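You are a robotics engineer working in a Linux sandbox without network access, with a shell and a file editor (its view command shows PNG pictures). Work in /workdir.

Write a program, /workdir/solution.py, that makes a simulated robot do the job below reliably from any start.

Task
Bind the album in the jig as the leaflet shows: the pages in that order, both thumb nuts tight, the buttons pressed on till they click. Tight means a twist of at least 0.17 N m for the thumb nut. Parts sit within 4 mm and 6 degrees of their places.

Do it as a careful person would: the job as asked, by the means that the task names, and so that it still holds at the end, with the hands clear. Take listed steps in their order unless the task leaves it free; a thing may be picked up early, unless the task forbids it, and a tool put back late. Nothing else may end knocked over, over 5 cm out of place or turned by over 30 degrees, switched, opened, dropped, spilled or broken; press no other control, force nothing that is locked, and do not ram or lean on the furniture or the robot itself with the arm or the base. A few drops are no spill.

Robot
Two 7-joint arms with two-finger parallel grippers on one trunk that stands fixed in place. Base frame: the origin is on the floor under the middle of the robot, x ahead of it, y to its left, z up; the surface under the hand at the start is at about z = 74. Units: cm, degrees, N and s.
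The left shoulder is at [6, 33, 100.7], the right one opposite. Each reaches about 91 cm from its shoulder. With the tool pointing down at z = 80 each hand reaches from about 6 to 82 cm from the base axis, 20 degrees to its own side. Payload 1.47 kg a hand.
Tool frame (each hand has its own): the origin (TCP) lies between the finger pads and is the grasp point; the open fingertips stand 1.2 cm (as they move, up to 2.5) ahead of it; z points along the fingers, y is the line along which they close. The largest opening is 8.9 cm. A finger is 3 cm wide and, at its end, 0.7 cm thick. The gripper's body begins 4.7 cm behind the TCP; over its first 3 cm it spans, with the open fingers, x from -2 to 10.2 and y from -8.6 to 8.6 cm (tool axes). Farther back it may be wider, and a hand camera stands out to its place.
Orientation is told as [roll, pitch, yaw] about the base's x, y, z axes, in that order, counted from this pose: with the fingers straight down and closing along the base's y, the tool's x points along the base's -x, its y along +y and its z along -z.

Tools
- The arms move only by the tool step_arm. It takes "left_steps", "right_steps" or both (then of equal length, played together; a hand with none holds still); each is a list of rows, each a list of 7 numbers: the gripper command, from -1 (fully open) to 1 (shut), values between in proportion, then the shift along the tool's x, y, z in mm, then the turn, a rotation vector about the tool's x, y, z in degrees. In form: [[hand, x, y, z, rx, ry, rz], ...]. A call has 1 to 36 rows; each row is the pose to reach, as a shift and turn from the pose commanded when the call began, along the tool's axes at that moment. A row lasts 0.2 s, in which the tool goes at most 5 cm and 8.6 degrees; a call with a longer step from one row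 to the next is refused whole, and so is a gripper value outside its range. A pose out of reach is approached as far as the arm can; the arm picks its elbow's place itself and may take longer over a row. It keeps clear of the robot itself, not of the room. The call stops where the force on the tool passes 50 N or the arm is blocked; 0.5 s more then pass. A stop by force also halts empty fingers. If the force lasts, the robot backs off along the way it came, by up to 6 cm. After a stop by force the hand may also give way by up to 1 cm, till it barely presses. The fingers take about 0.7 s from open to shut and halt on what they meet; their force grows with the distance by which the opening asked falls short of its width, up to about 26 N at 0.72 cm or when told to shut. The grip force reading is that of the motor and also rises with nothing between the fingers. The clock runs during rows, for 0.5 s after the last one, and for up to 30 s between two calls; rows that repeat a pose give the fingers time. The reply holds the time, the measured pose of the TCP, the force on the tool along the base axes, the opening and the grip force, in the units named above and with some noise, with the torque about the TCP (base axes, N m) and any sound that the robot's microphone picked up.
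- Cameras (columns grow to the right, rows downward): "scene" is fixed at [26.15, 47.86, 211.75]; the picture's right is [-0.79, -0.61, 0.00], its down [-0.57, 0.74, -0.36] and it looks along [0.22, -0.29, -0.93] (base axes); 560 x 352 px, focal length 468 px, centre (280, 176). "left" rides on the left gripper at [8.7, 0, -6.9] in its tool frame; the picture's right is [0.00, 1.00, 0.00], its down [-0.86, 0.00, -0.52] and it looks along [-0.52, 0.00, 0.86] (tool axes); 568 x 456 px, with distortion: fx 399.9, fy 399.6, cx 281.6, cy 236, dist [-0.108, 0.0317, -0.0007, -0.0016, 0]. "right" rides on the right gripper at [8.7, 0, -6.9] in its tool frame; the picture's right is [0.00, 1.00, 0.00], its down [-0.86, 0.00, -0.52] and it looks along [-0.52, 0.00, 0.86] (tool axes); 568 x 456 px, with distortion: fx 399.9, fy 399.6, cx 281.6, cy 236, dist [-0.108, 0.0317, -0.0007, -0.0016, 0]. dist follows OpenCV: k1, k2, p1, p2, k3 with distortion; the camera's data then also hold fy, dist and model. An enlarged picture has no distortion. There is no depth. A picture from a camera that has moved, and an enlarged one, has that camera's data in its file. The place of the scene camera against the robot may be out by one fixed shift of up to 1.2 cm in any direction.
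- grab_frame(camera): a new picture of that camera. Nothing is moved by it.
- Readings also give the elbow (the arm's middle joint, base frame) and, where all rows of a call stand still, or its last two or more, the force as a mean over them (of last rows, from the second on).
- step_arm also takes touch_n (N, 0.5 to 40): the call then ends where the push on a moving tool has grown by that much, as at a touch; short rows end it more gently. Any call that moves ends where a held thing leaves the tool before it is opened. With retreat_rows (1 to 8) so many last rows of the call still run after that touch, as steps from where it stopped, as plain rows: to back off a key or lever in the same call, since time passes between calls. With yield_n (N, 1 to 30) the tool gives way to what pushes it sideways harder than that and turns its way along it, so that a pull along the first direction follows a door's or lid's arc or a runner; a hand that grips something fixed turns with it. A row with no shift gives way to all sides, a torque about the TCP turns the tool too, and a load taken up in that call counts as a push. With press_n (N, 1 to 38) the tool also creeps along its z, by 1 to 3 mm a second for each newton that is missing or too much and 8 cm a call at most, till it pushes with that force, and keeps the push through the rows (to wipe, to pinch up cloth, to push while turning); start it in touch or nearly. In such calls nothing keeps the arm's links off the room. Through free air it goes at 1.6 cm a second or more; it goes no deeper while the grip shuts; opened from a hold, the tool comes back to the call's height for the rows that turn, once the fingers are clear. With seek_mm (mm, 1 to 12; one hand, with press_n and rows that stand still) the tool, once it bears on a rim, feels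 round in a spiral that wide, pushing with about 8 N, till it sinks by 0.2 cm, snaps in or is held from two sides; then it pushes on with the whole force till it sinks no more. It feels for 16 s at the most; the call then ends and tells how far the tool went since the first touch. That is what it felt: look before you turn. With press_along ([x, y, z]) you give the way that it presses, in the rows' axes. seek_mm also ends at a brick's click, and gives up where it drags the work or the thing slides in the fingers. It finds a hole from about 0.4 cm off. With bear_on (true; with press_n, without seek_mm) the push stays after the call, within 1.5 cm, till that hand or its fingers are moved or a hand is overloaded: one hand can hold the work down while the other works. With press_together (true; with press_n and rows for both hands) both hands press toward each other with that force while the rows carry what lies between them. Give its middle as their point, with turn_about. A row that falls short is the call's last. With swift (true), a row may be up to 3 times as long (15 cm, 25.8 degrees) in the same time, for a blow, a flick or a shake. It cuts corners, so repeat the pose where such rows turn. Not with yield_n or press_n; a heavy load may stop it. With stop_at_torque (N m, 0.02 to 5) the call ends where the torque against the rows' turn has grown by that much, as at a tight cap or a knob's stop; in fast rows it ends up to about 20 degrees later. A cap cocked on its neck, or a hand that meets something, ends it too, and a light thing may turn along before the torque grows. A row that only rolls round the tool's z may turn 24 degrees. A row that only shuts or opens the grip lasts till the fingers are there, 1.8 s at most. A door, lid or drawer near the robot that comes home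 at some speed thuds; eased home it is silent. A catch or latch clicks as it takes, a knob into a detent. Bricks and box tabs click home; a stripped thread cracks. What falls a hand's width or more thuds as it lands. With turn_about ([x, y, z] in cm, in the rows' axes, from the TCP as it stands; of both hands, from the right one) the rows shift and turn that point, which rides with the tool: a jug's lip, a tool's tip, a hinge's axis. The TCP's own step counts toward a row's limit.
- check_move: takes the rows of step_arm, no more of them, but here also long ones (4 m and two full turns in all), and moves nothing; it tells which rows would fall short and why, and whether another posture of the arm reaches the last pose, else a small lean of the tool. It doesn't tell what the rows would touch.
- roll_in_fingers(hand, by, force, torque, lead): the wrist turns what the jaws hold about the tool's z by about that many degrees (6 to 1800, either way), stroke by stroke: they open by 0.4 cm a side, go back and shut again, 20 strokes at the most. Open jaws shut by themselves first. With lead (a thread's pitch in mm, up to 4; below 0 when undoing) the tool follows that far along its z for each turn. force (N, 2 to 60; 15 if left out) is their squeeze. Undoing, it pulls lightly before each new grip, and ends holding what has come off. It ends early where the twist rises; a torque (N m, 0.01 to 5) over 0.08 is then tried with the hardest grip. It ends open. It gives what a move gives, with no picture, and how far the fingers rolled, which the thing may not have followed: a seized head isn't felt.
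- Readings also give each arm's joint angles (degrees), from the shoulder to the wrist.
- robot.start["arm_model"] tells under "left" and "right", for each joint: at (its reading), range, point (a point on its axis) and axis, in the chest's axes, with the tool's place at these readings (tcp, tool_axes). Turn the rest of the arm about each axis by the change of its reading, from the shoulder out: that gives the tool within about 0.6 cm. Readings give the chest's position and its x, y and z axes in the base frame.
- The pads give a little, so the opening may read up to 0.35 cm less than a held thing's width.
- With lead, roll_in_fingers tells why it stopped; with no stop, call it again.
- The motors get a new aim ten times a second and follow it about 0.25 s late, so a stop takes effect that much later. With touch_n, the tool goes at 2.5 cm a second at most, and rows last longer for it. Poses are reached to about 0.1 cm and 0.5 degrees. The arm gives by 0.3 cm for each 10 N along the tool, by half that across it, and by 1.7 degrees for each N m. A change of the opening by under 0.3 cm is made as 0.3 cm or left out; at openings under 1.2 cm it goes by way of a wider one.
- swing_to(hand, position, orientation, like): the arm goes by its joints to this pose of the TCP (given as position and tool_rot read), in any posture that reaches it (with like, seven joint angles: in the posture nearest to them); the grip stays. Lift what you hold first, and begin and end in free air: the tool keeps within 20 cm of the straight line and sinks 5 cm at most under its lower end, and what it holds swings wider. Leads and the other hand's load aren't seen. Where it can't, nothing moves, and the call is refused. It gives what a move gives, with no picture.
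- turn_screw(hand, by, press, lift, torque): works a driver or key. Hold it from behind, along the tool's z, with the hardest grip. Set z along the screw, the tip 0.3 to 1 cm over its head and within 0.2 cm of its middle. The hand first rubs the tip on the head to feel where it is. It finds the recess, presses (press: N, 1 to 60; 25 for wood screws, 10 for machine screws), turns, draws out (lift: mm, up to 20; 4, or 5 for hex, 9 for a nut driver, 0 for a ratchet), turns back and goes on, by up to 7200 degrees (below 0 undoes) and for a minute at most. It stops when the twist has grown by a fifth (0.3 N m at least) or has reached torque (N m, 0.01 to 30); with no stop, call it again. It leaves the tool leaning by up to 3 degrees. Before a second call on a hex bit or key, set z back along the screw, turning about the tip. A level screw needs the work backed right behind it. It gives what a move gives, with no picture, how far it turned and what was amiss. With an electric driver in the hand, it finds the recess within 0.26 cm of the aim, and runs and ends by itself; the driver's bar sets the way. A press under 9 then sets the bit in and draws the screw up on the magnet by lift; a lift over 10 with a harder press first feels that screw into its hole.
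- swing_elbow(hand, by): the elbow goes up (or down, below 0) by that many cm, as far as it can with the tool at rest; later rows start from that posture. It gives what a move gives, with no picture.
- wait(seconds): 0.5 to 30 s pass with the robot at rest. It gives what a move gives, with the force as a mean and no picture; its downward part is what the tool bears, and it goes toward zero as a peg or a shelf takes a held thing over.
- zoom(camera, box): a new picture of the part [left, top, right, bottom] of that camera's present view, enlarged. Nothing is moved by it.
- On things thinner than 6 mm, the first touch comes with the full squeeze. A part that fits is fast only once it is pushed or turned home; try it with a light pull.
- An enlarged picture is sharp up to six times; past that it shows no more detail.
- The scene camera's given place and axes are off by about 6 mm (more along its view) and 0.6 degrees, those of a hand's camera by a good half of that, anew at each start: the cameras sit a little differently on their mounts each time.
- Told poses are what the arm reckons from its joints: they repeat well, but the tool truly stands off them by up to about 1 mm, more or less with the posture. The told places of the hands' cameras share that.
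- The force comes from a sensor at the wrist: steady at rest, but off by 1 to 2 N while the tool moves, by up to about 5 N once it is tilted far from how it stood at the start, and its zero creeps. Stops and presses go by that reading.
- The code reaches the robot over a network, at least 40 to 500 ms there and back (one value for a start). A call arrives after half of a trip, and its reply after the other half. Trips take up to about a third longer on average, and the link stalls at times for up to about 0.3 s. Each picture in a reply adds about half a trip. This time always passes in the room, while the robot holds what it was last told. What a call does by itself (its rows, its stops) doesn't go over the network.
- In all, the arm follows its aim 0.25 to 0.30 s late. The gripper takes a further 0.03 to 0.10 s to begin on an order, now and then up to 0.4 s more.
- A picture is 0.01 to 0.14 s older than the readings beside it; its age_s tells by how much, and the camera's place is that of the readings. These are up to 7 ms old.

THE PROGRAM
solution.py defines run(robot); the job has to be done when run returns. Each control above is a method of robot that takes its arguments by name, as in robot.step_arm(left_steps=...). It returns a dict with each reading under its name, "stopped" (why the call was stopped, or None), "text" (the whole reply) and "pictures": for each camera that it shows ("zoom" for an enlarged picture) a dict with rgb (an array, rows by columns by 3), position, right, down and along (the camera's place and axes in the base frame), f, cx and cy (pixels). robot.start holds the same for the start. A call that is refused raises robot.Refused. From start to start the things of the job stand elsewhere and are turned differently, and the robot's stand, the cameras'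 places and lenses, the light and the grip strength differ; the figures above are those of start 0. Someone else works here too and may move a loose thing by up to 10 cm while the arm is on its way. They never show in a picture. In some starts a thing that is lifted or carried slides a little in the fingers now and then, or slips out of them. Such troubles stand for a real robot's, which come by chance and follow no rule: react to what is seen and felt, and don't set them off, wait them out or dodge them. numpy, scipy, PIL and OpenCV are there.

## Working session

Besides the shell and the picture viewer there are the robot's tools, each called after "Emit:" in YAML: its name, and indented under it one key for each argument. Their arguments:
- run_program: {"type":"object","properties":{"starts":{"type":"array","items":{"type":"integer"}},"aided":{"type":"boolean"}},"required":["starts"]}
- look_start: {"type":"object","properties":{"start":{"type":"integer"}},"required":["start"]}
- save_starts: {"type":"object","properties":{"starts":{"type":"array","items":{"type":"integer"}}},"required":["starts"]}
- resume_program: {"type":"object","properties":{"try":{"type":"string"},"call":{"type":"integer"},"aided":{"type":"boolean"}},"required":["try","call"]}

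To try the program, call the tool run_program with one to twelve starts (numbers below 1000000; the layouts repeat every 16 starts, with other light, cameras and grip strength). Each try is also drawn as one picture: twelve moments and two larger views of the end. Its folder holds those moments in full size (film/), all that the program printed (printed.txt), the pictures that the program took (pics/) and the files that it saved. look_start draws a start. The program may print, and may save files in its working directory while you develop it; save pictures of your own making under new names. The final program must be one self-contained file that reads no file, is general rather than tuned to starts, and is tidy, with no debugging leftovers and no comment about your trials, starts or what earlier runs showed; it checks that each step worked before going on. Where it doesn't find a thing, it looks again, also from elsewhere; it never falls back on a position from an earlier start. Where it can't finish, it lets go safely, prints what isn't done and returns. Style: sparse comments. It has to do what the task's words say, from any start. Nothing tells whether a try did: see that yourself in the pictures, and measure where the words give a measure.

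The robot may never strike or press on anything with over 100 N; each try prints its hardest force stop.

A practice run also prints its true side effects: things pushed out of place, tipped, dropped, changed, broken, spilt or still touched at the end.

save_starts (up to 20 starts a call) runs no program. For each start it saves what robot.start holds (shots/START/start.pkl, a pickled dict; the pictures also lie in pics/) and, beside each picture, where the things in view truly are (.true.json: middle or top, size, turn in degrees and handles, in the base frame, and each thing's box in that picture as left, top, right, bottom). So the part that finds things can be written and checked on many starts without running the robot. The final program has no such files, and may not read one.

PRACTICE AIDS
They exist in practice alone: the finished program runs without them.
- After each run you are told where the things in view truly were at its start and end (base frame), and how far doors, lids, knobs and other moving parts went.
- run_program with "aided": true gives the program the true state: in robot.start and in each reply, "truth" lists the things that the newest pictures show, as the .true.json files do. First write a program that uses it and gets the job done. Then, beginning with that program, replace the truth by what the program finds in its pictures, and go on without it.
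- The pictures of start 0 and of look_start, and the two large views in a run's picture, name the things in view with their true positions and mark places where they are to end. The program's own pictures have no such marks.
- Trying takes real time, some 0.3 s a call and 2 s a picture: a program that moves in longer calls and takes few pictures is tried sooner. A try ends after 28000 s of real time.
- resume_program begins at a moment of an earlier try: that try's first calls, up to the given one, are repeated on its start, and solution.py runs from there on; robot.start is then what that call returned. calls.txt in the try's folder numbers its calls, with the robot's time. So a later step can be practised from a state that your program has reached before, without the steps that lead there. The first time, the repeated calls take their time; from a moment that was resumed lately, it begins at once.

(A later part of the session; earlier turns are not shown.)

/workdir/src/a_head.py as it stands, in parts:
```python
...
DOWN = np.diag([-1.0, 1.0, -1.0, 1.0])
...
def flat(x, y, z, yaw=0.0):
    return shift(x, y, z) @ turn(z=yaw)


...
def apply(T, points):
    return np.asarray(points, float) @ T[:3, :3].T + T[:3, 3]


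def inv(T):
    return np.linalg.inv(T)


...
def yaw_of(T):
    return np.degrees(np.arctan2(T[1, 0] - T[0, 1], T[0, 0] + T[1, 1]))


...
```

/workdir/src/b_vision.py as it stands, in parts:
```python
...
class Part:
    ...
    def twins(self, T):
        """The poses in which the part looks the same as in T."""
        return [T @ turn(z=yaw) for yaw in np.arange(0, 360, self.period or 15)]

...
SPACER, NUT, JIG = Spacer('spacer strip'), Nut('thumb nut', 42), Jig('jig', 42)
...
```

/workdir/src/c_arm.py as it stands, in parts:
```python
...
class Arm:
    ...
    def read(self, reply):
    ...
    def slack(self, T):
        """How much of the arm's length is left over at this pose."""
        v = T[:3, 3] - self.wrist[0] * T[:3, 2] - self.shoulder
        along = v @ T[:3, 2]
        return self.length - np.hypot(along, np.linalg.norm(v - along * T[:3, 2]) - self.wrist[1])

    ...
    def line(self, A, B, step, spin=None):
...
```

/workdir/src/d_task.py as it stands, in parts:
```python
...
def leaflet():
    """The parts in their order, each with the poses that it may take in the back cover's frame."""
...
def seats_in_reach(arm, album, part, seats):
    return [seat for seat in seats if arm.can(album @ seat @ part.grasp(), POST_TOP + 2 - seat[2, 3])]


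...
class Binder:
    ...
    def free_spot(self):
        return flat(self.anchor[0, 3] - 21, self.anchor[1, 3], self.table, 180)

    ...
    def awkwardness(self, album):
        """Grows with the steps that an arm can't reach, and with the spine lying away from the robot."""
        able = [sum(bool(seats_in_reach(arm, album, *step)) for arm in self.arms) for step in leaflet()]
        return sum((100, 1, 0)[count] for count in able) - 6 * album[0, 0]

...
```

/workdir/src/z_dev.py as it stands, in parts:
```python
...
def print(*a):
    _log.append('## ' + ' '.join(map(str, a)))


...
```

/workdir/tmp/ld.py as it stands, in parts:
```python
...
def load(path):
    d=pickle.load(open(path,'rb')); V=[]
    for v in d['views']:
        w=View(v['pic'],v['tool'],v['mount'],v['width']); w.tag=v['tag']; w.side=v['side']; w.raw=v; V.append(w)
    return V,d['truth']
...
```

```bash
cd /workdir && cat src/d_task.py
```

```text
# The job

SURVEY = [(62, 6), (62, 34), (62, -20)]
WIDER = [(66, 46), (66, 20), (66, -6), (66, -32), (46, 46), (46, 20), (46, -6), (46, -32), (34, 6)]
LOOSE = [0.5, 0.5, 0.5, 5, 5, 5]


def leaflet():
    """The parts in their order, each with the poses that it may take in the back cover's frame."""
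    steps, z = [(BACK, [np.eye(4)])], BACK.thickness
    for sheet in PAGES + [FRONT]:
        steps += [(SPACER, [flat(POST_X, 0, z, yaw) for yaw in (90, -90)]), (sheet, [shift(z=z + SPACER.height)])]
        z += SPACER.height + sheet.thickness
    steps += [(NUT, [flat(POST_X, y, z, yaw) for yaw in range(0, 360, 30)]) for y in (-POST_Y, POST_Y)]
    return steps + [(button, [flat(STUD_X, y, z, yaw) for yaw in (90, -90)]) for button, y in zip(BUTTONS, (-3, 0, 3))]


def seats_in_reach(arm, album, part, seats):
    return [seat for seat in seats if arm.can(album @ seat @ part.grasp(), POST_TOP + 2 - seat[2, 3])]


class Stuck(Exception):
    """A step could not be done."""


class Amiss(Exception):
    """This try has failed: the part has to be put down or looked for, and taken anew."""


class Binder:
    def __init__(self, robot):
        self.robot = robot
        self.arms = [Arm(robot, side) for side in ('left', 'right')]
        self.arm = None
        self.table = 74.0
        self.places, self.fitted = {}, []
        # The back cover's place: as first measured, and as the last close look showed it.
        self.anchor = self.album = None
        self.adrift = False
        self.begin(None, [np.eye(4)])

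    def begin(self, part, seats):
        self.part, self.seats, self.stack = part, seats, seats[0][2, 3]
        self.spot, self.bumps = None, []

    # Getting about

    def transfer(self, arm, T):
        T, high = arm.within_reach(T, 0.3), self.table + 16
        if gap(arm.aim, T) > 8 or abs(arm.joints[2]) > 45:
            if arm.aim[2, 3] < high - 0.5:
                arm.rise(high - arm.aim[2, 3])
            arm.swing(arm.within_reach(shift(z=max(0, high - T[2, 3])) @ T, 1.0))
        arm.travel(T, lambda P: self.table + 11)

    def park(self, arm):
        self.transfer(arm, flat(38, 42 * np.sign(arm.shoulder[1]), self.table + 22, 180) @ DOWN)

    def move(self, arm, T):
        """Brings an empty hand to T, with the other one out of the way."""
        for other in self.arms:
            if other is not arm and self.arm in (None, other):
                self.park(other)
        self.arm = arm
        self.transfer(arm, T)

    def skyline(self, T, radius):
        """How high things may stand within this radius of T."""
        x, y = np.abs(apply(inv(self.anchor), T[:3, 3])[:2] - [[0, 0], [POST_X, 0]]).T
        if self.stack and np.hypot(x[1], max(0, y[1] - POST_Y)) < radius + 1.5:
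            return JIG_PLATE + POST_TOP + 0.2
        if np.hypot(max(0, x[0] - 7), max(0, y[0] - 4.7)) < radius:
            return max(2.1, JIG_PLATE + self.stack + 0.9)
        return 2.1

    def carry(self, T):
        """Keeps the held part just over whatever is on its way."""
        def floor(P):
            hang = P[2, 3] - self.part.lowest(P @ self.arm.hold)
            return self.table + self.skyline(P, max(self.part.radius, 3) + 1) + 0.8 + hang

        self.arm.travel(self.arm.within_reach(T, 0.3), floor)

    # Finding things

    def overlook(self, point, yaw=180):
        arm = self.arms[int(point[1] < 0)]
        T = flat(*point, self.table + 24, yaw) @ DOWN @ turn(y=14)
        arm.opening = arm.span
        self.move(arm, shift(*(point - aimed_at(T @ arm.mount, self.table))) @ T)
        return arm.look()

    def survey(self):
        views = [self.overlook(np.array(point)) for point in SURVEY]
        for part in [JIG, SPACER, NUT] + SHEETS + BUTTONS:
            self.places[part] = distinct([match for view in views for match in detect(view, part, 24, self.table)])

    def unclaimed(self, part, matches):
        """Leaves out the parts of this kind that are known to lie elsewhere or are fitted."""
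        known = self.places[part] + [T for kind, T in self.fitted if kind is part is NUT]
        return [T for T in distinct(matches) if all(gap(T, P) > 1.7 for P in known)]

    def search(self, part, near):
        """Looks round the place where the part was last, and then over the whole table."""
        for yaw in (180, 120, 240) if near is not None else ():
            view = self.overlook(near[:2, 3], yaw)
            found = (self.unclaimed(part, detect(view, part, 24, self.table))
                     or self.unclaimed(part, hunt(view, part, near[:2, 3], self.table))[:1])
            if found:
                return min(found, key=lambda T: gap(T, near))
        if self.places[part]:
            return self.places[part].pop(0)
        for point in SURVEY + WIDER:
            found = self.unclaimed(part, detect(self.overlook(np.array(point)), part, 24, self.table))
            if found:
                return found[0]
        raise Stuck('the %s was not found' % part.name)

    def recognise(self, view, part, T):
        """The part's pose if this picture shows it at T or close by."""
        support, seen = sight(view, part, T, self.table)
        if support > part.sure - 0.1 * (tilt_of(seen) > 10) and part.looks_right(view, seen):
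            return seen
        return min(self.unclaimed(part, detect(view, part, 14, self.table)), key=lambda P: gap(P, T), default=None)

    # Getting ready

    def free_spot(self):
        return flat(self.anchor[0, 3] - 21, self.anchor[1, 3], self.table, 180)

    def feel_table(self, arm):
        arm.opening = 2.0
        T = shift(z=fingertip(arm.opening)) @ self.free_spot() @ DOWN
        self.move(arm, shift(z=1.2) @ T)
        if not arm.play(arm.line(arm.aim, shift(z=-1.2) @ T, 0.1), touch_n=2):
            self.table = arm.pose[2, 3] - fingertip(arm.width)

    def calibrate(self, arm):
        """Corrects the camera's mount from three looks at a sheet, with the hand rolled between them."""
        def misfit(p):
            for view in views:
                view.camera = view.tool @ nudged(arm.mount, p[:6])
            points = apply(flat(*p[6:8], self.table + TRAY, p[8]), marks)
            return np.r_[np.ravel([view.project(points) - seen for view, seen in zip(views, pixels)]), p[:6] / 0.4]

        marks = np.array([[x, y, 0.25] for x in (-7, 0, 7) for y in (-4.7, 4.7)])
        sheets = [(part, T) for part in SHEETS[1:] for T in self.places[part][:1]]
        arm.opening = arm.span
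        for part, T in 2 * sorted(sheets, key=lambda sheet: -arm.slack(sheet[1] @ DOWN))[:2]:
            views, pixels = [], []
            for roll in (120, 0, -120):
                self.move(arm, flat(*T[:2, 3], self.table + 12, arm.bearing(T) + 180 + roll) @ DOWN)
                views.append(arm.look())
                support, seen = sight(views[-1], part, T, self.table)
                if support < 0.5:
                    break
                pixels.append(views[-1].project(apply(fit(views[-1], part, seen, LOOSE), marks)))
            else:
                result = least_squares(misfit, np.r_[np.zeros(6), T[:2, 3], yaw_of(T)])
                if np.abs(result.fun).max() < 2.5:
                    arm.mount = nudged(arm.mount, result.x[:6])
                    return
        raise Stuck('the %s camera could not be checked' % arm.side)

    def find_jig(self):
        arm, T = self.arms[0], self.anchor
        for _ in range(3):
            arm.opening = arm.span
            self.move(arm, flat(*T[:2, 3], self.table + 17, arm.bearing(T) + 180) @ DOWN @ shift(-4) @ turn(y=14))
            seen = self.recognise(arm.look(), JIG, flat(*T[:2, 3], self.table, yaw_of(T)))
            if seen is not None and gap(seen, T) < 3:
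                seen = max(JIG.twins(seen), key=lambda P: P[:2, 0] @ self.anchor[:2, 0])
                self.anchor = self.album = flat(*seen[:2, 3], self.table + JIG_PLATE, yaw_of(seen))
                self.adrift = False
                return
            T = self.search(JIG, None) if seen is None else seen
        raise Stuck('the jig was not found')

    def awkwardness(self, album):
        """Grows with the steps that an arm can't reach, and with the spine lying away from the robot."""
        able = [sum(bool(seats_in_reach(arm, album, *step)) for arm in self.arms) for step in leaflet()]
        return sum((100, 1, 0)[count] for count in able) - 6 * album[0, 0]

    def prepare(self):
        self.survey()
        self.anchor = min(JIG.twins(self.search(JIG, None) @ shift(z=JIG_PLATE)), key=self.awkwardness)
        self.places[JIG] = []
        for arm in self.arms[::-1]:
            self.feel_table(arm)
            self.calibrate(arm)
        self.find_jig()

    # Taking and putting down

    def fingers(self, T):
        return apply(T, [[0, side * (self.part.width / 2 + 1), 0] for side in (-1, 1)])[:, :2]

    def plan_grasp(self, T, arms):
        """The best arm, tool pose and pose of the part for taking it at T."""
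        part, options = self.part, []
        others = [P for kind in [NUT] + BUTTONS for P in self.places[kind]] + [P for kind, P in self.fitted if not kind.period]
        others = [P[:2, 3] for P in others] + self.bumps
        for arm in arms:
            detour = 0 if seats_in_reach(arm, self.anchor, part, self.seats) else 20
            for twin in part.twins(T):
                middle, tilt = apply(twin, [0, 0, part.height / 2]), lean_of(twin)
                crowding = sum(max(0, 3.2 - np.linalg.norm(finger - P)) for finger in self.fingers(twin) for P in others)
                outward = turn(z=arm.bearing(T) - yaw_of(twin))[:3, 0]
                # A long part that leans is followed as far as the arm can; the hand leans to reach further.
                for follow, lean in product((1, 0.6, 0.3) if part.period and tilt_of(T) > 8 else (0,),
                                            range(0, part.most_lean + 1, 3)):
                    base = shift(*middle) @ turn(*follow * tilt) @ turn(z=yaw_of(twin))
                    base = base @ shift(z=0.015 * (1 - follow) * tilt_of(T) - part.height / 2)
                    tool = base @ part.grasp(turn(lean * outward[1], -lean * outward[0]))
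                    if arm.can(tool):
                        askew = lean * (1 + abs(outward[1])) + (1 - follow) * np.degrees(abs(twin[2, 1]))
                        cost = max(detour, 25 * (lean > 0)) + askew + 5 * crowding + abs(arm.winding(tool)) / 60
                        options.append((cost + 30 * (0 < follow < 1), arm, tool, twin))
                        break
        if not options:
            raise Stuck('the %s is out of reach' % part.name)
        return min(options, key=lambda option: option[0])[1:]

    def approach(self):
        """Looks at the part from high and low over it. Gives both views with the poses seen in them,
        or nothing if the part lies so differently that the hand has to come anew."""
        part, looks = self.part, []
        arm, tool, _ = self.plan_grasp(self.spot, self.arms)
        for low in (False, True):
            if low:
                arm.opening = min(arm.span, part.width + (0.5 if self.bumps else part.play))
                arm.travel(shift(z=3) @ tool, lambda P, z=arm.aim[2, 3]: z - 0.1)
            else:
                arm.opening = arm.span
                height = max(7, self.table + 11 - tool[2, 3])
                self.move(arm, shift(z=height) @ tool @ shift(0 if part.period else -4))
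            view = arm.look()
            seen = self.recognise(view, part, self.spot)
            if seen is None:
                raise Amiss
            moved, self.spot = gap(seen, self.spot), seen
            best, better, _ = self.plan_grasp(seen, [arm] if low else self.arms)
            if moved > 1.5 or best is not arm or (low and part.period and np.abs(offset(tool, better)[3:]).max() > 15):
                return None
            tool = better
            looks.append((view, seen))
        return looks

    def take(self):
        """Grips the part. False if it was hard to get at, so that it sits badly in the fingers."""
        part, looks = self.part, None
        for _ in range(4):
            looks = looks or self.approach()
        if not looks:
            raise Amiss
        arm, (view, T), level = self.arm, looks[1], True
        if not part.period:
            tops = [apply(seen, [0, 0, part.height]) for _, seen in looks]
            T = shift(*(crossing([view.camera[:3, 3] for view, _ in looks], tops) - tops[1])) @ T
            z = self.table + min(part.levels, key=lambda z: abs(self.table + z - T[2, 3]))
            level = tilt_of(T) < 8 and abs(T[2, 3] - z) < 0.3
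            if level:
                T = fit(view, part, flat(*T[:2, 3], z, yaw_of(T)), [0.3, 0.3, 0, 0, 0, 0])
        _, tool, T = self.plan_grasp(T, [arm])
        if np.abs(offset(arm.aim, tool)[3:]).max() > 3:
            arm.travel(shift(z=3) @ tool, lambda P: 0)
        height = arm.sink(tool, 0.0, [0.0])
        if height < part.height - part.grip_z - 0.2:
            arm.set_opening(part.width - 0.9)
            if abs(arm.width - part.width) < 0.3:
                arm.held, arm.hold = arm.width, inv(arm.pose) @ T
                arm.hold[1, 3] = 0
                askew = tilt_of(part.grasp() @ arm.hold)
                return askew < 8 if part.period else level and askew < 2 and height < 0.25
            arm.set_opening(part.width + part.play)
        self.bumps += list(self.fingers(T))
        arm.rise(4)
        raise Amiss

    def release(self):
        self.spot = self.arm.pose @ self.arm.hold
        self.arm.set_opening(self.part.width + 1.0)
        self.arm.rise(6.5)

    def put_down(self):
        """Lays the part on the free spot, where both arms reach it."""
        tool = self.free_spot() @ self.part.grasp()
        tool = shift(z=self.table - self.part.lowest(tool @ self.arm.hold)) @ tool
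        self.carry(shift(z=2.5) @ tool)
        self.arm.sink(tool, -0.6, [0.3, 0.0], 2.5)
        self.release()
        self.spot, self.bumps = flat(*self.spot[:2, 3], self.table, yaw_of(self.spot)), []

    # Fitting things

    def over_seat(self, seat):
        """The tool's pose with the held part on this seat."""
        return self.album @ seat @ inv(self.arm.hold)

    def look_at_load(self):
        """Measures how the part sits in the fingers. Gives the view, with the part masked out."""
        arm, part, view = self.arm, self.part, self.arm.look()
        freedom = [0.3, 0.1, 0.2, 1 if part.radius > 5 else 0.05, 2, 1] if part.period else [0.3, 0.1, 0.02, 0, 0, 0]
        T = view.tool @ arm.hold
        support, seen = best_fit(view, part, T, freedom, [np.eye(4)], 0.3)
        if support < 0.75:
            slides = [pose([x, 0, z, 0, pitch * bool(part.period), 0])
                      for x in (0, -0.5, 0.5, -1, 1) for z in (0, -0.3) for pitch in (0, -5, 5, -10, 10)]
            support, seen = best_fit(view, part, T, freedom, slides, 0.3)
        if support < 0.55:
            raise Amiss
        arm.hold = inv(view.tool) @ seen
        if tilt_of(part.grasp() @ arm.hold) > 8 or (not part.period and abs(arm.hold[0, 3]) > 0.17):
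            raise Amiss
        view.hide(apply(seen, part.edges(view.eye(seen))[:, :3]), 4)
        return view

    def find_album(self, view, mark, base, freedom):
        """Measures the album by a mark that has the pose base in it."""
        starts = [shift(x, y) for x in (0, -0.2, 0.2) for y in (0, -0.2, 0.2)]
        support, T = best_fit(view, mark, self.anchor @ base, freedom, starts, 0.02)
        if support < 0.45:
            self.adrift = True
            raise Amiss
        self.album = T @ inv(base)

    def find_posts(self, view, foot):
        sides = (np.sign(self.seats[0][1, 3]),) if self.part is NUT else (-1, 1)
        self.find_album(view, Posts(foot, sides), np.eye(4), [0.3, 0.3, 0.03, 0, 0, len(sides) - 1])

    def peek(self, seat, height, back, out=0.0):
        """Holds the part beside its seat, where one picture shows both."""
        self.carry(self.album @ shift(-out, 0, height) @ seat @ inv(self.arm.hold) @ shift(-back))
        return self.look_at_load()

    def on_seat(self, T, across, height):
        miss = offset(self.album @ self.seats[0], T)
        turned = self.part.period and max(tilt_of(T), abs(wrap(yaw_of(T) - yaw_of(self.album @ self.seats[0]), self.part.period)))
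        return np.hypot(*miss[:2]) < across and abs(miss[2]) < height and turned < (1.5 if self.part is BACK else 4)

    def seated(self, T):
        return self.on_seat(T, 0.35, 0.25 if self.part is BACK else 0.5)

    def check(self, seat):
        """Lets go and looks whether the part sits where it belongs."""
        self.release()
        part, view = self.part, self.arm.look()
        freedom = [0.5, 0.5, 0.3, 2, 2, 2] if part.period else [0.3, 0.3, 0.03, 0, 0, 0]
        support, self.spot = best_fit(view, part, self.album @ seat, freedom, [np.eye(4)], 0.3)
        if support < 0.55 or not self.seated(self.spot):
            raise Amiss

    def lay_back(self, seat):
        self.find_album(self.peek(seat, 4.5, 0.2), JIG, shift(z=-JIG_PLATE), [0.3, 0.3, 0.03, 0, 0, 1])
        self.arm.hover(self.over_seat(seat), 1.1)
        self.arm.sink(self.over_seat(seat), -0.2, [0.5, 0.0], 4)
        self.check(seat)

    def pass_tips(self, seat, back, out=0.0):
        """Brings the part's holes over the posts and a little way down them."""
        arm, tips = self.arm, POST_TOP - self.stack
        for _ in range(3):
            self.find_posts(self.peek(seat, tips + 1.5, back, out), self.stack)
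            arm.hover(self.over_seat(seat), tips + 0.5)
            if arm.sink(self.over_seat(seat), tips - 0.9, [tips, tips - 0.5 * (self.part is NUT)]) < tips - 0.28:
                return
            arm.rise(1)
        raise Amiss

    def thread(self, seat):
        arm, part = self.arm, self.part
        self.pass_tips(seat, *((3.5, 3.0) if part is SPACER else (7.8 - part.grip_x + POST_X,)))
        for attempt in range(4):
            if attempt or part is not SPACER:
                view = self.look_at_load()
                holes = apply(inv(self.album) @ arm.pose @ arm.hold, [0 if part is SPACER else POST_X, 0, 0])[2]
                if holes > POST_TOP - 0.25:
                    raise Amiss
                if holes + part.thickness < POST_TOP - 0.3:
                    self.find_posts(view, holes + part.thickness)
            if arm.sink(self.over_seat(seat), -0.2, [POST_TOP - THREAD - self.stack, 0.0]) < 0.2:
                break
            arm.rise(0.3)
        self.check(seat)

    def screw_on(self, seat):
        arm = self.arm
        if not self.on_seat(arm.pose @ arm.hold, 0.4, 1.0):
            self.pass_tips(seat, 5.0)
        stopped = None
        for _ in range(6):
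            if not stopped and (arm.pose @ arm.hold)[2, 3] > (self.album @ seat)[2, 3] - 0.3:
                stopped = arm.roll(1800)
        self.check(seat)
        if 'torque' not in (stopped or ''):
            raise Amiss

    def press_on(self, seat):
        arm = self.arm
        if not self.on_seat(arm.pose @ arm.hold, 0.4, 1.0):
            self.find_album(self.peek(seat, 2.5, 4), FRONT, shift(z=self.stack - FRONT.thickness), [0.3, 0.3, 0.1, 1, 1, 1])
            arm.hover(self.over_seat(seat), 1.0)
            arm.sink(self.over_seat(seat), -0.2, [0.4, 0.1])
        for options in ({'press_n': 20}, {'press_n': 30, 'seek_mm': 4}):
            arm.play([arm.aim] * 10, **options)
            if re.search('snap|click', str(arm.reply.get('heard'))):
                break
        self.check(seat)

    def fit_part(self):
        neat = self.take()
        arm, part = self.arm, self.part
        seats = seats_in_reach(arm, self.anchor, part, self.seats)
        started = not part.period and self.on_seat(arm.pose @ arm.hold, 0.4, 1.0)
        if not started:
            arm.rise(1.5)
            if not (neat and seats):
                raise Amiss
        seat = min(seats or self.seats, key=lambda seat: abs(arm.winding(self.anchor @ seat @ DOWN)))
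        way = {BACK: self.lay_back, NUT: self.screw_on}.get(part, self.press_on if part in BUTTONS else self.thread)
        way(seat)

    def install(self, part, seats):
        """Tries until the part is on one of its seats."""
        self.begin(part, seats)
        for _ in range(10):
            try:
                if self.arm.held:
                    self.put_down()
                    if self.adrift:
                        self.find_jig()
                else:
                    self.spot = self.search(part, self.spot)
                if not (part.period and self.seated(self.spot)):
                    self.fit_part()
            except Slipped:
                self.spot = self.arm.pose @ self.arm.hold
            except (Amiss, Blocked):
                continue
            else:
                if part is BACK:
                    self.anchor = self.album = flat(*self.spot[:2, 3], self.anchor[2, 3], yaw_of(self.spot))
                self.fitted.append((part, self.anchor @ seats[0]))
                return
        raise Stuck('the %s could not be fitted' % part.name)

    def clear_off(self):
        if self.arm is not None:
            with suppress(Slipped, Blocked, self.robot.Refused):
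                if self.arm.held:
                    self.put_down()
            with suppress(Slipped, Blocked, self.robot.Refused):
                if self.arm.held:
                    self.arm.sink(self.arm.aim, self.table + 2 - self.arm.aim[2, 3], [])
                    self.release()
                self.park(self.arm)


def run(robot):
    binder, steps = Binder(robot), leaflet()
    try:
        binder.prepare()
        for step in steps:
            binder.install(*step)
    except (Stuck, Blocked, robot.Refused) as reason:
        print('Stopped: %s. Not fitted: %s.' % (reason, ', '.join(part.name for part, _ in steps[len(binder.fitted):])))
    binder.clear_off()
```

```bash
cd /workdir && cat tmp/mkresume.py tmp/pl.py tmp/lg.py tmp/ov.py tmp/ld.py; ls; ls shots | head -20; ls tries 2>/dev/null | tail -30; grep -n "def feel_table" -A22 src_old1/d_task.py; grep -n "def relay" -A30 src_old1/d_task.py
```

```text
# mkresume.py run call_of_STATE [extra file]: writes tmp/resume.py, prints the call to resume from
import sys,re,pickle,numpy as np
exec(open('src/a_head.py').read()); exec(open('src/b_vision.py').read()); exec(open('src/c_arm.py').read())
run,at=sys.argv[1],int(sys.argv[2]); L=open(f'runs/{run}/log.txt').read().split('\n'); n=0; k=-1
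for l in L:
    m=re.match(r'(\d+) (\S+)',l)
    if m:
        n=int(m.group(1))
        if m.group(2).startswith('t='): last=n; side=l.split()[3]
    if l.startswith('## STATE'):
        k+=1
        if n>=at: st=eval(l[l.index('{'):].replace('np.float64','')); break
class R: start=pickle.load(open('shots/%d/start.pkl'%(int(run.split('start')[1])%16),'rb'))
arms=[{a:(np.array(v).tolist() if not isinstance(v,str) else v) for a,v in Arm(R,s).__dict__.items() if a in('side','span','shoulder','length','wrist','sense')} for s in('left','right')]
step=st.get('step',k)
open('tmp/resume.py','w').write(f'''

def resumed(robot):
    st, consts = {st!r}, {arms!r}
    b = Binder.__new__(Binder); b.robot = robot; b.arms = []
    for c, m in zip(consts, st['mounts']):
        a = Arm.__new__(Arm); a.__dict__.update(c); a.shoulder = np.array(a.shoulder); a.robot = robot
        a.read(robot.start); a.aim = a.pose; a.opening = a.width; a.held = 0.0; a.mount = np.array(m); b.arms.append(a)
    b.table, b.album, b.stack = st['table'], np.array(st['album']), st['stack']
    b.active = b.arms[{int(side=='r')}]; b.done = {step}
    b.places = {{p: [np.array(T) for T in st['places'][p.name]] for p in [JIG, SPACER, NUT] + SHEETS + BUTTONS}}
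    return b


def run(robot):
    b = resumed(robot)
    for k, step in enumerate(b.steps()):
        if k >= {step}:
            b.done = k
            b.install(*step)
''')
print('resume at call',last,'step',step)
import sys,re
L=open(f'runs/{sys.argv[1]}/log.txt').read().split('\n')
a,b=int(sys.argv[2]),int(sys.argv[3]); n=0; pat=sys.argv[4] if len(sys.argv)>4 else '.'
for l in L:
    m=re.match(r'(\d+) ',l)
    if m: n=int(m.group(1))
    if a<=n<=b and l.startswith('##') and re.search(pat,l):
        l=re.sub(r'\s+',' ',l[3:]).replace('[ ','[').replace(' ]',']'); l=re.sub(r'(?<![0-9])0\.(?=[0-9])','.',l)
        print(n,l[:40].split('{')[0] if l.startswith('STATE') else l[:150])
import sys,re
# lg.py run from to
L=open(f'runs/{sys.argv[1]}/log.txt').read().split('\n')
a,b=int(sys.argv[2]),int(sys.argv[3]); n=0
for l in L:
    m=re.match(r'(\d+) ',l)
    if m: n=int(m.group(1))
    if a<=n<=b and not l.startswith("     {'stopped in"):
        l=l.replace('the force on the tool changed by as much as was asked','TOUCH').replace("; the commanded pose now lies on the row's line, as far along as the tool got",'').replace('step_arm ','').replace(' stop=None','').replace(', ',',').replace('stopped in ','')
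        print(l[:int(sys.argv[4]) if len(sys.argv)>4 else 220])
# ov.py run cols scale idx...
exec(open('tmp/ld.py').read())
V,truth=load(f'runs/{sys.argv[1]}/data.pkl')
if len(sys.argv)==2:
    print(' '.join('%d:%s@%d'%(i,v.tag.split('<')[0],v.raw['call']) for i,v in enumerate(V))); sys.exit()
P={p.name:p for p in SHEETS+BUTTONS+[SPACER,NUT,JIG]}
ims=[]
for a in sys.argv[4:]:
    i=int(a.rstrip('r')); v=V[i]; items=[]
    for n,f in v.raw['fits'].items():
        if not a.endswith('r'): items.append((P[n] if n in P else Posts(f['foot'],f['sides']),f['T']))
    im=overlay(v,items,float(sys.argv[3])); cv2.putText(im,'%d %s'%(i,v.tag),(4,im.shape[0]-8),0,.6,(0,255,255),2); ims.append(im)
tile(ims,int(sys.argv[2]),'tmp/a.png')
import sys,pickle,glob,time
exec(open('src/a_head.py').read()); exec(open('src/b_vision.py').read())
def load(path):
    d=pickle.load(open(path,'rb')); V=[]
    for v in d['views']:
        w=View(v['pic'],v['tool'],v['mount'],v['width']); w.tag=v['tag']; w.side=v['side']; w.raw=v; V.append(w)
    return V,d['truth']
def overlay(view,items,scale=2,crop=None):
    im=cv2.resize(view.rgb.astype(np.uint8)[:,:,::-1],None,fx=scale,fy=scale,interpolation=cv2.INTER_CUBIC)
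    allp=[]
    for part,T in items:
        px=view.project(apply(T,part.edges(view.eye(T))[:,:3])); ok=view.sample(view.free,px)>0
        for p in (px[ok]+.5)*scale-.5: cv2.circle(im,(int(p[0]*16),int(p[1]*16)),14,(255,0,255),-1,cv2.LINE_AA,4)
        allp.append(px[ok])
    if crop:
        c=(np.vstack(allp).mean(0)*scale).astype(int); im=cv2.getRectSubPix(im,crop,(float(c[0]),float(c[1])))
    return im
def tile(ims,cols,path):
    H=max(i.shape[0] for i in ims);W=max(i.shape[1] for i in ims); rows=(len(ims)+cols-1)//cols
    M=np.zeros((rows*H,cols*W,3),np.uint8)
    for k,i in enumerate(ims): M[k//cols*H:k//cols*H+i.shape[0],k%cols*W:k%cols*W+i.shape[1]]=i
    cv2.imwrite(path,M)
base.py
build.sh
data
exp.py
geo.py
pics
runs
shots
solution.py
src
src_old1
start0
tmp
0
1
10
11
12
13
14
15
2
3
4
5
6
7
8
9
91:    def feel_table(self, arm):
92-        arm.opening = 2.0
93-        T = shift(z=fingertip(arm.opening)) @ self.free_spot() @ DOWN
94-        self.move(arm, shift(z=1.2) @ T)
95-        if not arm.go(shift(z=-1.2) @ T, 0.1, touch_n=2):
96-            self.table = arm.pose[2, 3] - fingertip(arm.width)
97-        print('table', self.table)
98-
99-    def calibrate(self, arm):
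100-        """Corrects the camera's mount from three looks at a sheet, with the hand rolled between them."""
101-        marks = np.array([[x, y, 0.2] for x in (-7, 0, 7) for y in (-4.7, 4.7)])
102-        sheets = [(part, T) for part in SHEETS[1:] for T in self.places[part][:1]]
103-        arm.opening = arm.span
104-        for part, T in sorted(sheets, key=lambda sheet: -arm.slack(sheet[1] @ DOWN))[:3]:
105-            views, pixels, poses = [], [], []
106-            for roll in (120, 0, -120):
107-                self.move(arm, flat(*T[:2, 3], self.table + 12, arm.bearing(T) + 180 + roll) @ DOWN)
108-                views.append(arm.look())
109-                poses.append(self.recognise(views[-1], part, T))
110-                if poses[-1] is None or gap(poses[-1], T) > 2:
111-                    break
112-                pixels.append(views[-1].project(apply(fit(views[-1], part, poses[-1], LOOSE), marks)))
113-            else:
```

```bash
cd /workdir && ls shots/8 shots/8/pics; python3 -c "
import json,glob
f=glob.glob('shots/8/pics/*scene*.true.json')[0]
d=json.load(open(f))
print(type(d))
for t in (d if isinstance(d,list) else d.get('things',d)): print(t)
"
```

```text
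shots/8:
pics
start.pkl

shots/8/pics:
000_left.json
000_left.png
000_left.true.json
000_right.json
000_right.png
000_right.true.json
000_scene.json
000_scene.png
000_scene.true.json
<class 'dict'>
{'name': 'binding jig', 'centre': [52.3, 7.1, 74.7], 'size': [18.4, 13.8, 1.5], 'yaw': 150.0, 'tilt': 0, 'foot_top_z': [74.0, 75.5], 'box': [245, 167, 322, 220]}
{'name': 'brown back cover', 'centre': [61.0, 42.2, 77.8], 'size': [14.0, 9.4, 6.4], 'yaw': -90.0, 'tilt': 0, 'foot_top_z': [74.6, 81.0], 'box': [164, 247, 228, 302]}
{'name': 'spacer strip', 'centre': [49.4, 27.8, 75.5], 'size': [1.8, 9.4, 0.7], 'yaw': 0.0, 'tilt': 0, 'foot_top_z': [75.2, 75.9], 'box': [254, 227, 275, 256]}
{'name': 'yellow album page', 'centre': [50.4, -22.8, 75.1], 'size': [14.0, 9.4, 0.9], 'yaw': -90.0, 'tilt': 0, 'foot_top_z': [74.6, 75.5], 'box': [307, 125, 339, 152]}
{'name': 'spacer strip', 'centre': [55.2, 27.8, 75.5], 'size': [1.8, 9.4, 0.7], 'yaw': 0.0, 'tilt': 0, 'foot_top_z': [75.2, 75.9], 'box': [233, 222, 254, 250]}
{'name': 'teal album page', 'centre': [50.4, 42.2, 75.1], 'size': [14.0, 9.4, 0.9], 'yaw': -90.0, 'tilt': 0, 'foot_top_z': [74.6, 75.5], 'box': [205, 258, 267, 316]}
{'name': 'spacer strip', 'centre': [61.0, 27.8, 75.5], 'size': [1.8, 9.4, 0.7], 'yaw': 0.0, 'tilt': 0, 'foot_top_z': [75.2, 75.9], 'box': [212, 216, 234, 244]}
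{'name': 'red album page', 'centre': [71.6, 42.2, 75.1], 'size': [14.0, 9.4, 0.9], 'yaw': -90.0, 'tilt': 0, 'foot_top_z': [74.6, 75.5], 'box': [126, 236, 190, 288]}
{'name': 'spacer strip', 'centre': [66.8, 27.8, 75.5], 'size': [1.8, 9.4, 0.7], 'yaw': 0.0, 'tilt': 0, 'foot_top_z': [75.2, 75.9], 'box': [192, 211, 215, 238]}
{'name': 'blue album page', 'centre': [71.6, -22.8, 75.1], 'size': [14.0, 9.4, 0.9], 'yaw': -90.0, 'tilt': 0, 'foot_top_z': [74.6, 75.5], 'box': [240, 112, 281, 139]}
{'name': 'spacer strip', 'centre': [72.6, 27.8, 75.5], 'size': [1.8, 9.4, 0.7], 'yaw': 0.0, 'tilt': 0, 'foot_top_z': [75.2, 75.9], 'box': [172, 206, 195, 232]}
{'name': 'purple front cover', 'centre': [61.0, -22.8, 75.1], 'size': [14.0, 9.4, 1.1], 'yaw': -90.0, 'tilt': 0, 'foot_top_z': [74.6, 75.7], 'box': [269, 117, 305, 145]}
{'name': 'thumb nut', 'centre': [49.5, -8.5, 75.2], 'size': [2.5, 2.5, 1.3], 'yaw': 90.0, 'tilt': 0, 'foot_top_z': [74.6, 75.9], 'box': [305, 157, 313, 164]}
{'name': 'thumb nut', 'centre': [53.8, -9.5, 75.2], 'size': [2.5, 2.5, 1.3], 'yaw': 84.0, 'tilt': 0, 'foot_top_z': [74.6, 75.9], 'box': [293, 152, 301, 159]}
{'name': 'pink snap button', 'centre': [67.0, -8.5, 75.6], 'size': [2.0, 1.9, 0.9], 'yaw': 90.0, 'tilt': 0, 'foot_top_z': [75.2, 76.1], 'box': [253, 145, 260, 151]}
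{'name': 'green snap button', 'centre': [62.0, -8.5, 75.6], 'size': [2.0, 1.9, 0.9], 'yaw': 90.0, 'tilt': 0, 'foot_top_z': [75.2, 76.1]}
```

```bash
cd /workdir && cat > tmp/lay.py <<'E'
import json,glob,pickle
src=''.join(open('src/'+f).read() for f in('a_head.py','b_vision.py','c_arm.py','d_task.py')); exec(src)
for s in range(16):
    class R: start=pickle.load(open(f'shots/{s}/start.pkl','rb'))
    b=Binder(R)
    d=json.load(open(f'shots/{s}/pics/000_scene.true.json')); th=d['things']
    jig=[t for t in th if 'jig' in t['name']][0]
    T=flat(*jig['centre'][:2],74.8,jig['yaw'])
    out=[]
    for A in JIG.twins(T):
        able=''.join('-LRB'[sum((k+1)*bool(seats_in_reach(arm,A,*st)) for k,arm in enumerate(b.arms))] for st in leaflet())
        out.append('%4d %s %.0f'%(yaw_of(A),able,b.awkwardness(A)))
    b.anchor=min(JIG.twins(T),key=b.awkwardness); F=b.free_spot()
    def dist(t):
        c=apply(flat(*t['centre'][:2],0,t['yaw']),[[x*t['size'][0]/2,y*t['size'][1]/2,0] for x in np.linspace(-1,1,9) for y in np.linspace(-1,1,9)])
        q=np.abs(apply(inv(F),c)[:,:2])-[7,4.7]
        return np.hypot(*np.maximum(q,0).T).min()
    near=sorted((round(dist(t),1),t['name'][:10]) for t in th)[:2]
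    print(s,np.round(jig['centre'][:2]),' | '.join(out),'free',np.round(F[:2,3]),near,[round(a.slack(F@DOWN)) for a in b.arms], np.round(b.arms[0].shoulder,1))
print([k for k in d], sorted({t['name'] for t in th}))
E
python3 tmp/lay.py
```

```text
0 [63. 13.]   -4 LBLBLBLBLBLBBLLL 3 |  176 LLLLLLLLLLLLLLBB 20 free [42. 13.] [(np.float64(4.5), 'binding ji'), (np.float64(11.5), 'spacer str')] [31, 14] [  6.   33.  100.7]
1 [59.  1.]   -5 BBBBBBBBBBBBBBBB -6 |  175 BBBBBBBBBBBBBBBB 6 free [38.  1.] [(np.float64(4.4), 'binding ji'), (np.float64(15.4), 'spacer str')] [27, 26] [  6.   33.  100.7]
2 [57. -1.]  -87 BBBBBBBBBBBBBBBB -0 |   93 BBBBBBBBBBBBBBBB 0 free [36. -1.] [(np.float64(6.9), 'binding ji'), (np.float64(12.5), 'thumb nut')] [27, 28] [  6.   33.  100.7]
3 [65.  8.]   84 LBLBLBLBLBLBBLLL 8 |  -96 LLLLLLLLLLLLLBBL 15 free [44.  8.] [(np.float64(6.6), 'binding ji'), (np.float64(8.0), 'thumb nut')] [27, 16] [  6.   33.  100.7]
4 [59.  8.]  -90 BBBBBBBBBBBBLBBB 1 |   90 BBBBBBBBBBBBBLBB 1 free [38.  8.] [(np.float64(7.1), 'binding ji'), (np.float64(10.5), 'spacer str')] [32, 20] [  6.   33.  100.7]
5 [59.  4.]  -90 BBBBBBBBBBBBBBBB -0 |   90 BBBBBBBBBBBBBBBB -0 free [38.  4.] [(np.float64(7.1), 'binding ji'), (np.float64(10.5), 'spacer str')] [29, 24] [  6.   33.  100.7]
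6 [65.  9.]  167 LLLLLLLLLLLLLLBB 20 |  -13 LBLBLBLBLBLBBLLL 3 free [44.  9.] [(np.float64(3.5), 'binding ji'), (np.float64(6.6), 'thumb nut')] [28, 16] [  6.   33.  100.7]
7 [59.  8.]  -90 BBBBBBBBBBBBLBBB 1 |   90 BBBBBBBBBBBBBLBB 1 free [38.  8.] [(np.float64(7.1), 'binding ji'), (np.float64(10.2), 'spacer str')] [32, 20] [  6.   33.  100.7]
8 [52.  7.]  150 BBBBBBBBBBBBBBBB 5 |  -30 RBRBRBRBRBRBBBBB 1 free [31.  7.] [(np.float64(2.6), 'binding ji'), (np.float64(13.9), 'thumb nut')] [36, 25] [  6.   33.  100.7]
9 [63.  6.]    6 BBBBBBBBBBBBBLLL -3 | -174 BLBLBLBLBLBLLBBB 13 free [42.  6.] [(np.float64(4.3), 'binding ji'), (np.float64(9.5), 'thumb nut')] [28, 19] [  6.   33.  100.7]
10 [53.  3.]   89 BBBBBBBBBBBBBBBB -0 |  -91 BBBBBBBBBBBBBBBB 0 free [32.  3.] [(np.float64(7.0), 'binding ji'), (np.float64(10.4), 'thumb nut')] [33, 28] [  6.   33.  100.7]
11 [52.  8.]  -18 BBBBBBBBBBBBBBBB -6 |  162 BBBBBBBBBBBBBBBB 6 free [31.  8.] [(np.float64(3.1), 'binding ji'), (np.float64(15.1), 'spacer str')] [37, 25] [  6.   33.  100.7]
12 [66. 10.]   -1 LBLBLBLBLBLBBLLL 3 |  179 LLLLLLLLLLLLLLBB 20 free [45. 10.] [(np.float64(4.7), 'binding ji'), (np.float64(8.2), 'thumb nut')] [27, 15] [  6.   33.  100.7]
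13 [63. 12.] -172 LLLLLLLLLLLLLBBB 19 |    7 LBLBLBLBLBLBBLLL 3 free [42. 12.] [(np.float64(4.0), 'binding ji'), (np.float64(6.5), 'spacer str')] [31, 15] [  6.   33.  100.7]
14 [59.  6.]  174 BBBBBBBBBBBLBBBB 7 |   -6 BBBBBBBBBBBBBBBB -6 free [38.  6.] [(np.float64(4.3), 'binding ji'), (np.float64(11.6), 'spacer str')] [30, 22] [  6.   33.  100.7]
15 [54.  9.]  -77 BBBBBBBBBBBBBBBB -1 |  102 BBBBBBBBBBBBBBBB 1 free [34.  9.] [(np.float64(5.7), 'binding ji'), (np.float64(12.3), 'spacer str')] [36, 22] [  6.   33.  100.7]
['time_s', 'things'] ['binding jig', 'blue album page', 'brown back cover', 'green snap button', 'pink snap button', 'purple front cover', 'red album page', 'spacer strip', 'teal album page', 'thumb nut', 'yellow album page']
```

```bash
cd /workdir && cat > tmp/edge.py <<'E'
import json,pickle,numpy as np,cv2
ims=[]
for s in (8,11,10,15):
    st=pickle.load(open(f'shots/{s}/start.pkl','rb')); p=st['pictures']['scene']
    xs=np.arange(0,100,0.25); ys=np.arange(70,-70,-0.25)
    X,Y=np.meshgrid(xs[::-1],ys,indexing='ij')
    q=np.stack([X,Y,np.full_like(X,74)],-1)-p['position']
    u=q@p['right']/(q@p['along'])*p['f']+p['cx']; v=q@p['down']/(q@p['along'])*p['f']+p['cy']
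    im=cv2.remap(np.array(p['rgb'],np.uint8)[:,:,::-1].copy(),u.astype('f4'),v.astype('f4'),cv2.INTER_CUBIC)
    for x in (20,24,30): cv2.line(im,(0,int((100-x)*4)),(30,int((100-x)*4)),(0,0,255)); cv2.putText(im,str(x),(32,int((100-x)*4)+4),0,.4,(0,0,255))
    cv2.putText(im,str(s),(5,20),0,.7,(0,255,255),2)
    ims.append(im)
cv2.imwrite('tmp/a.png',np.vstack([np.hstack(ims[:2]),np.hstack(ims[2:])]))
E
python3 tmp/edge.py
```

```text
(no output)
```

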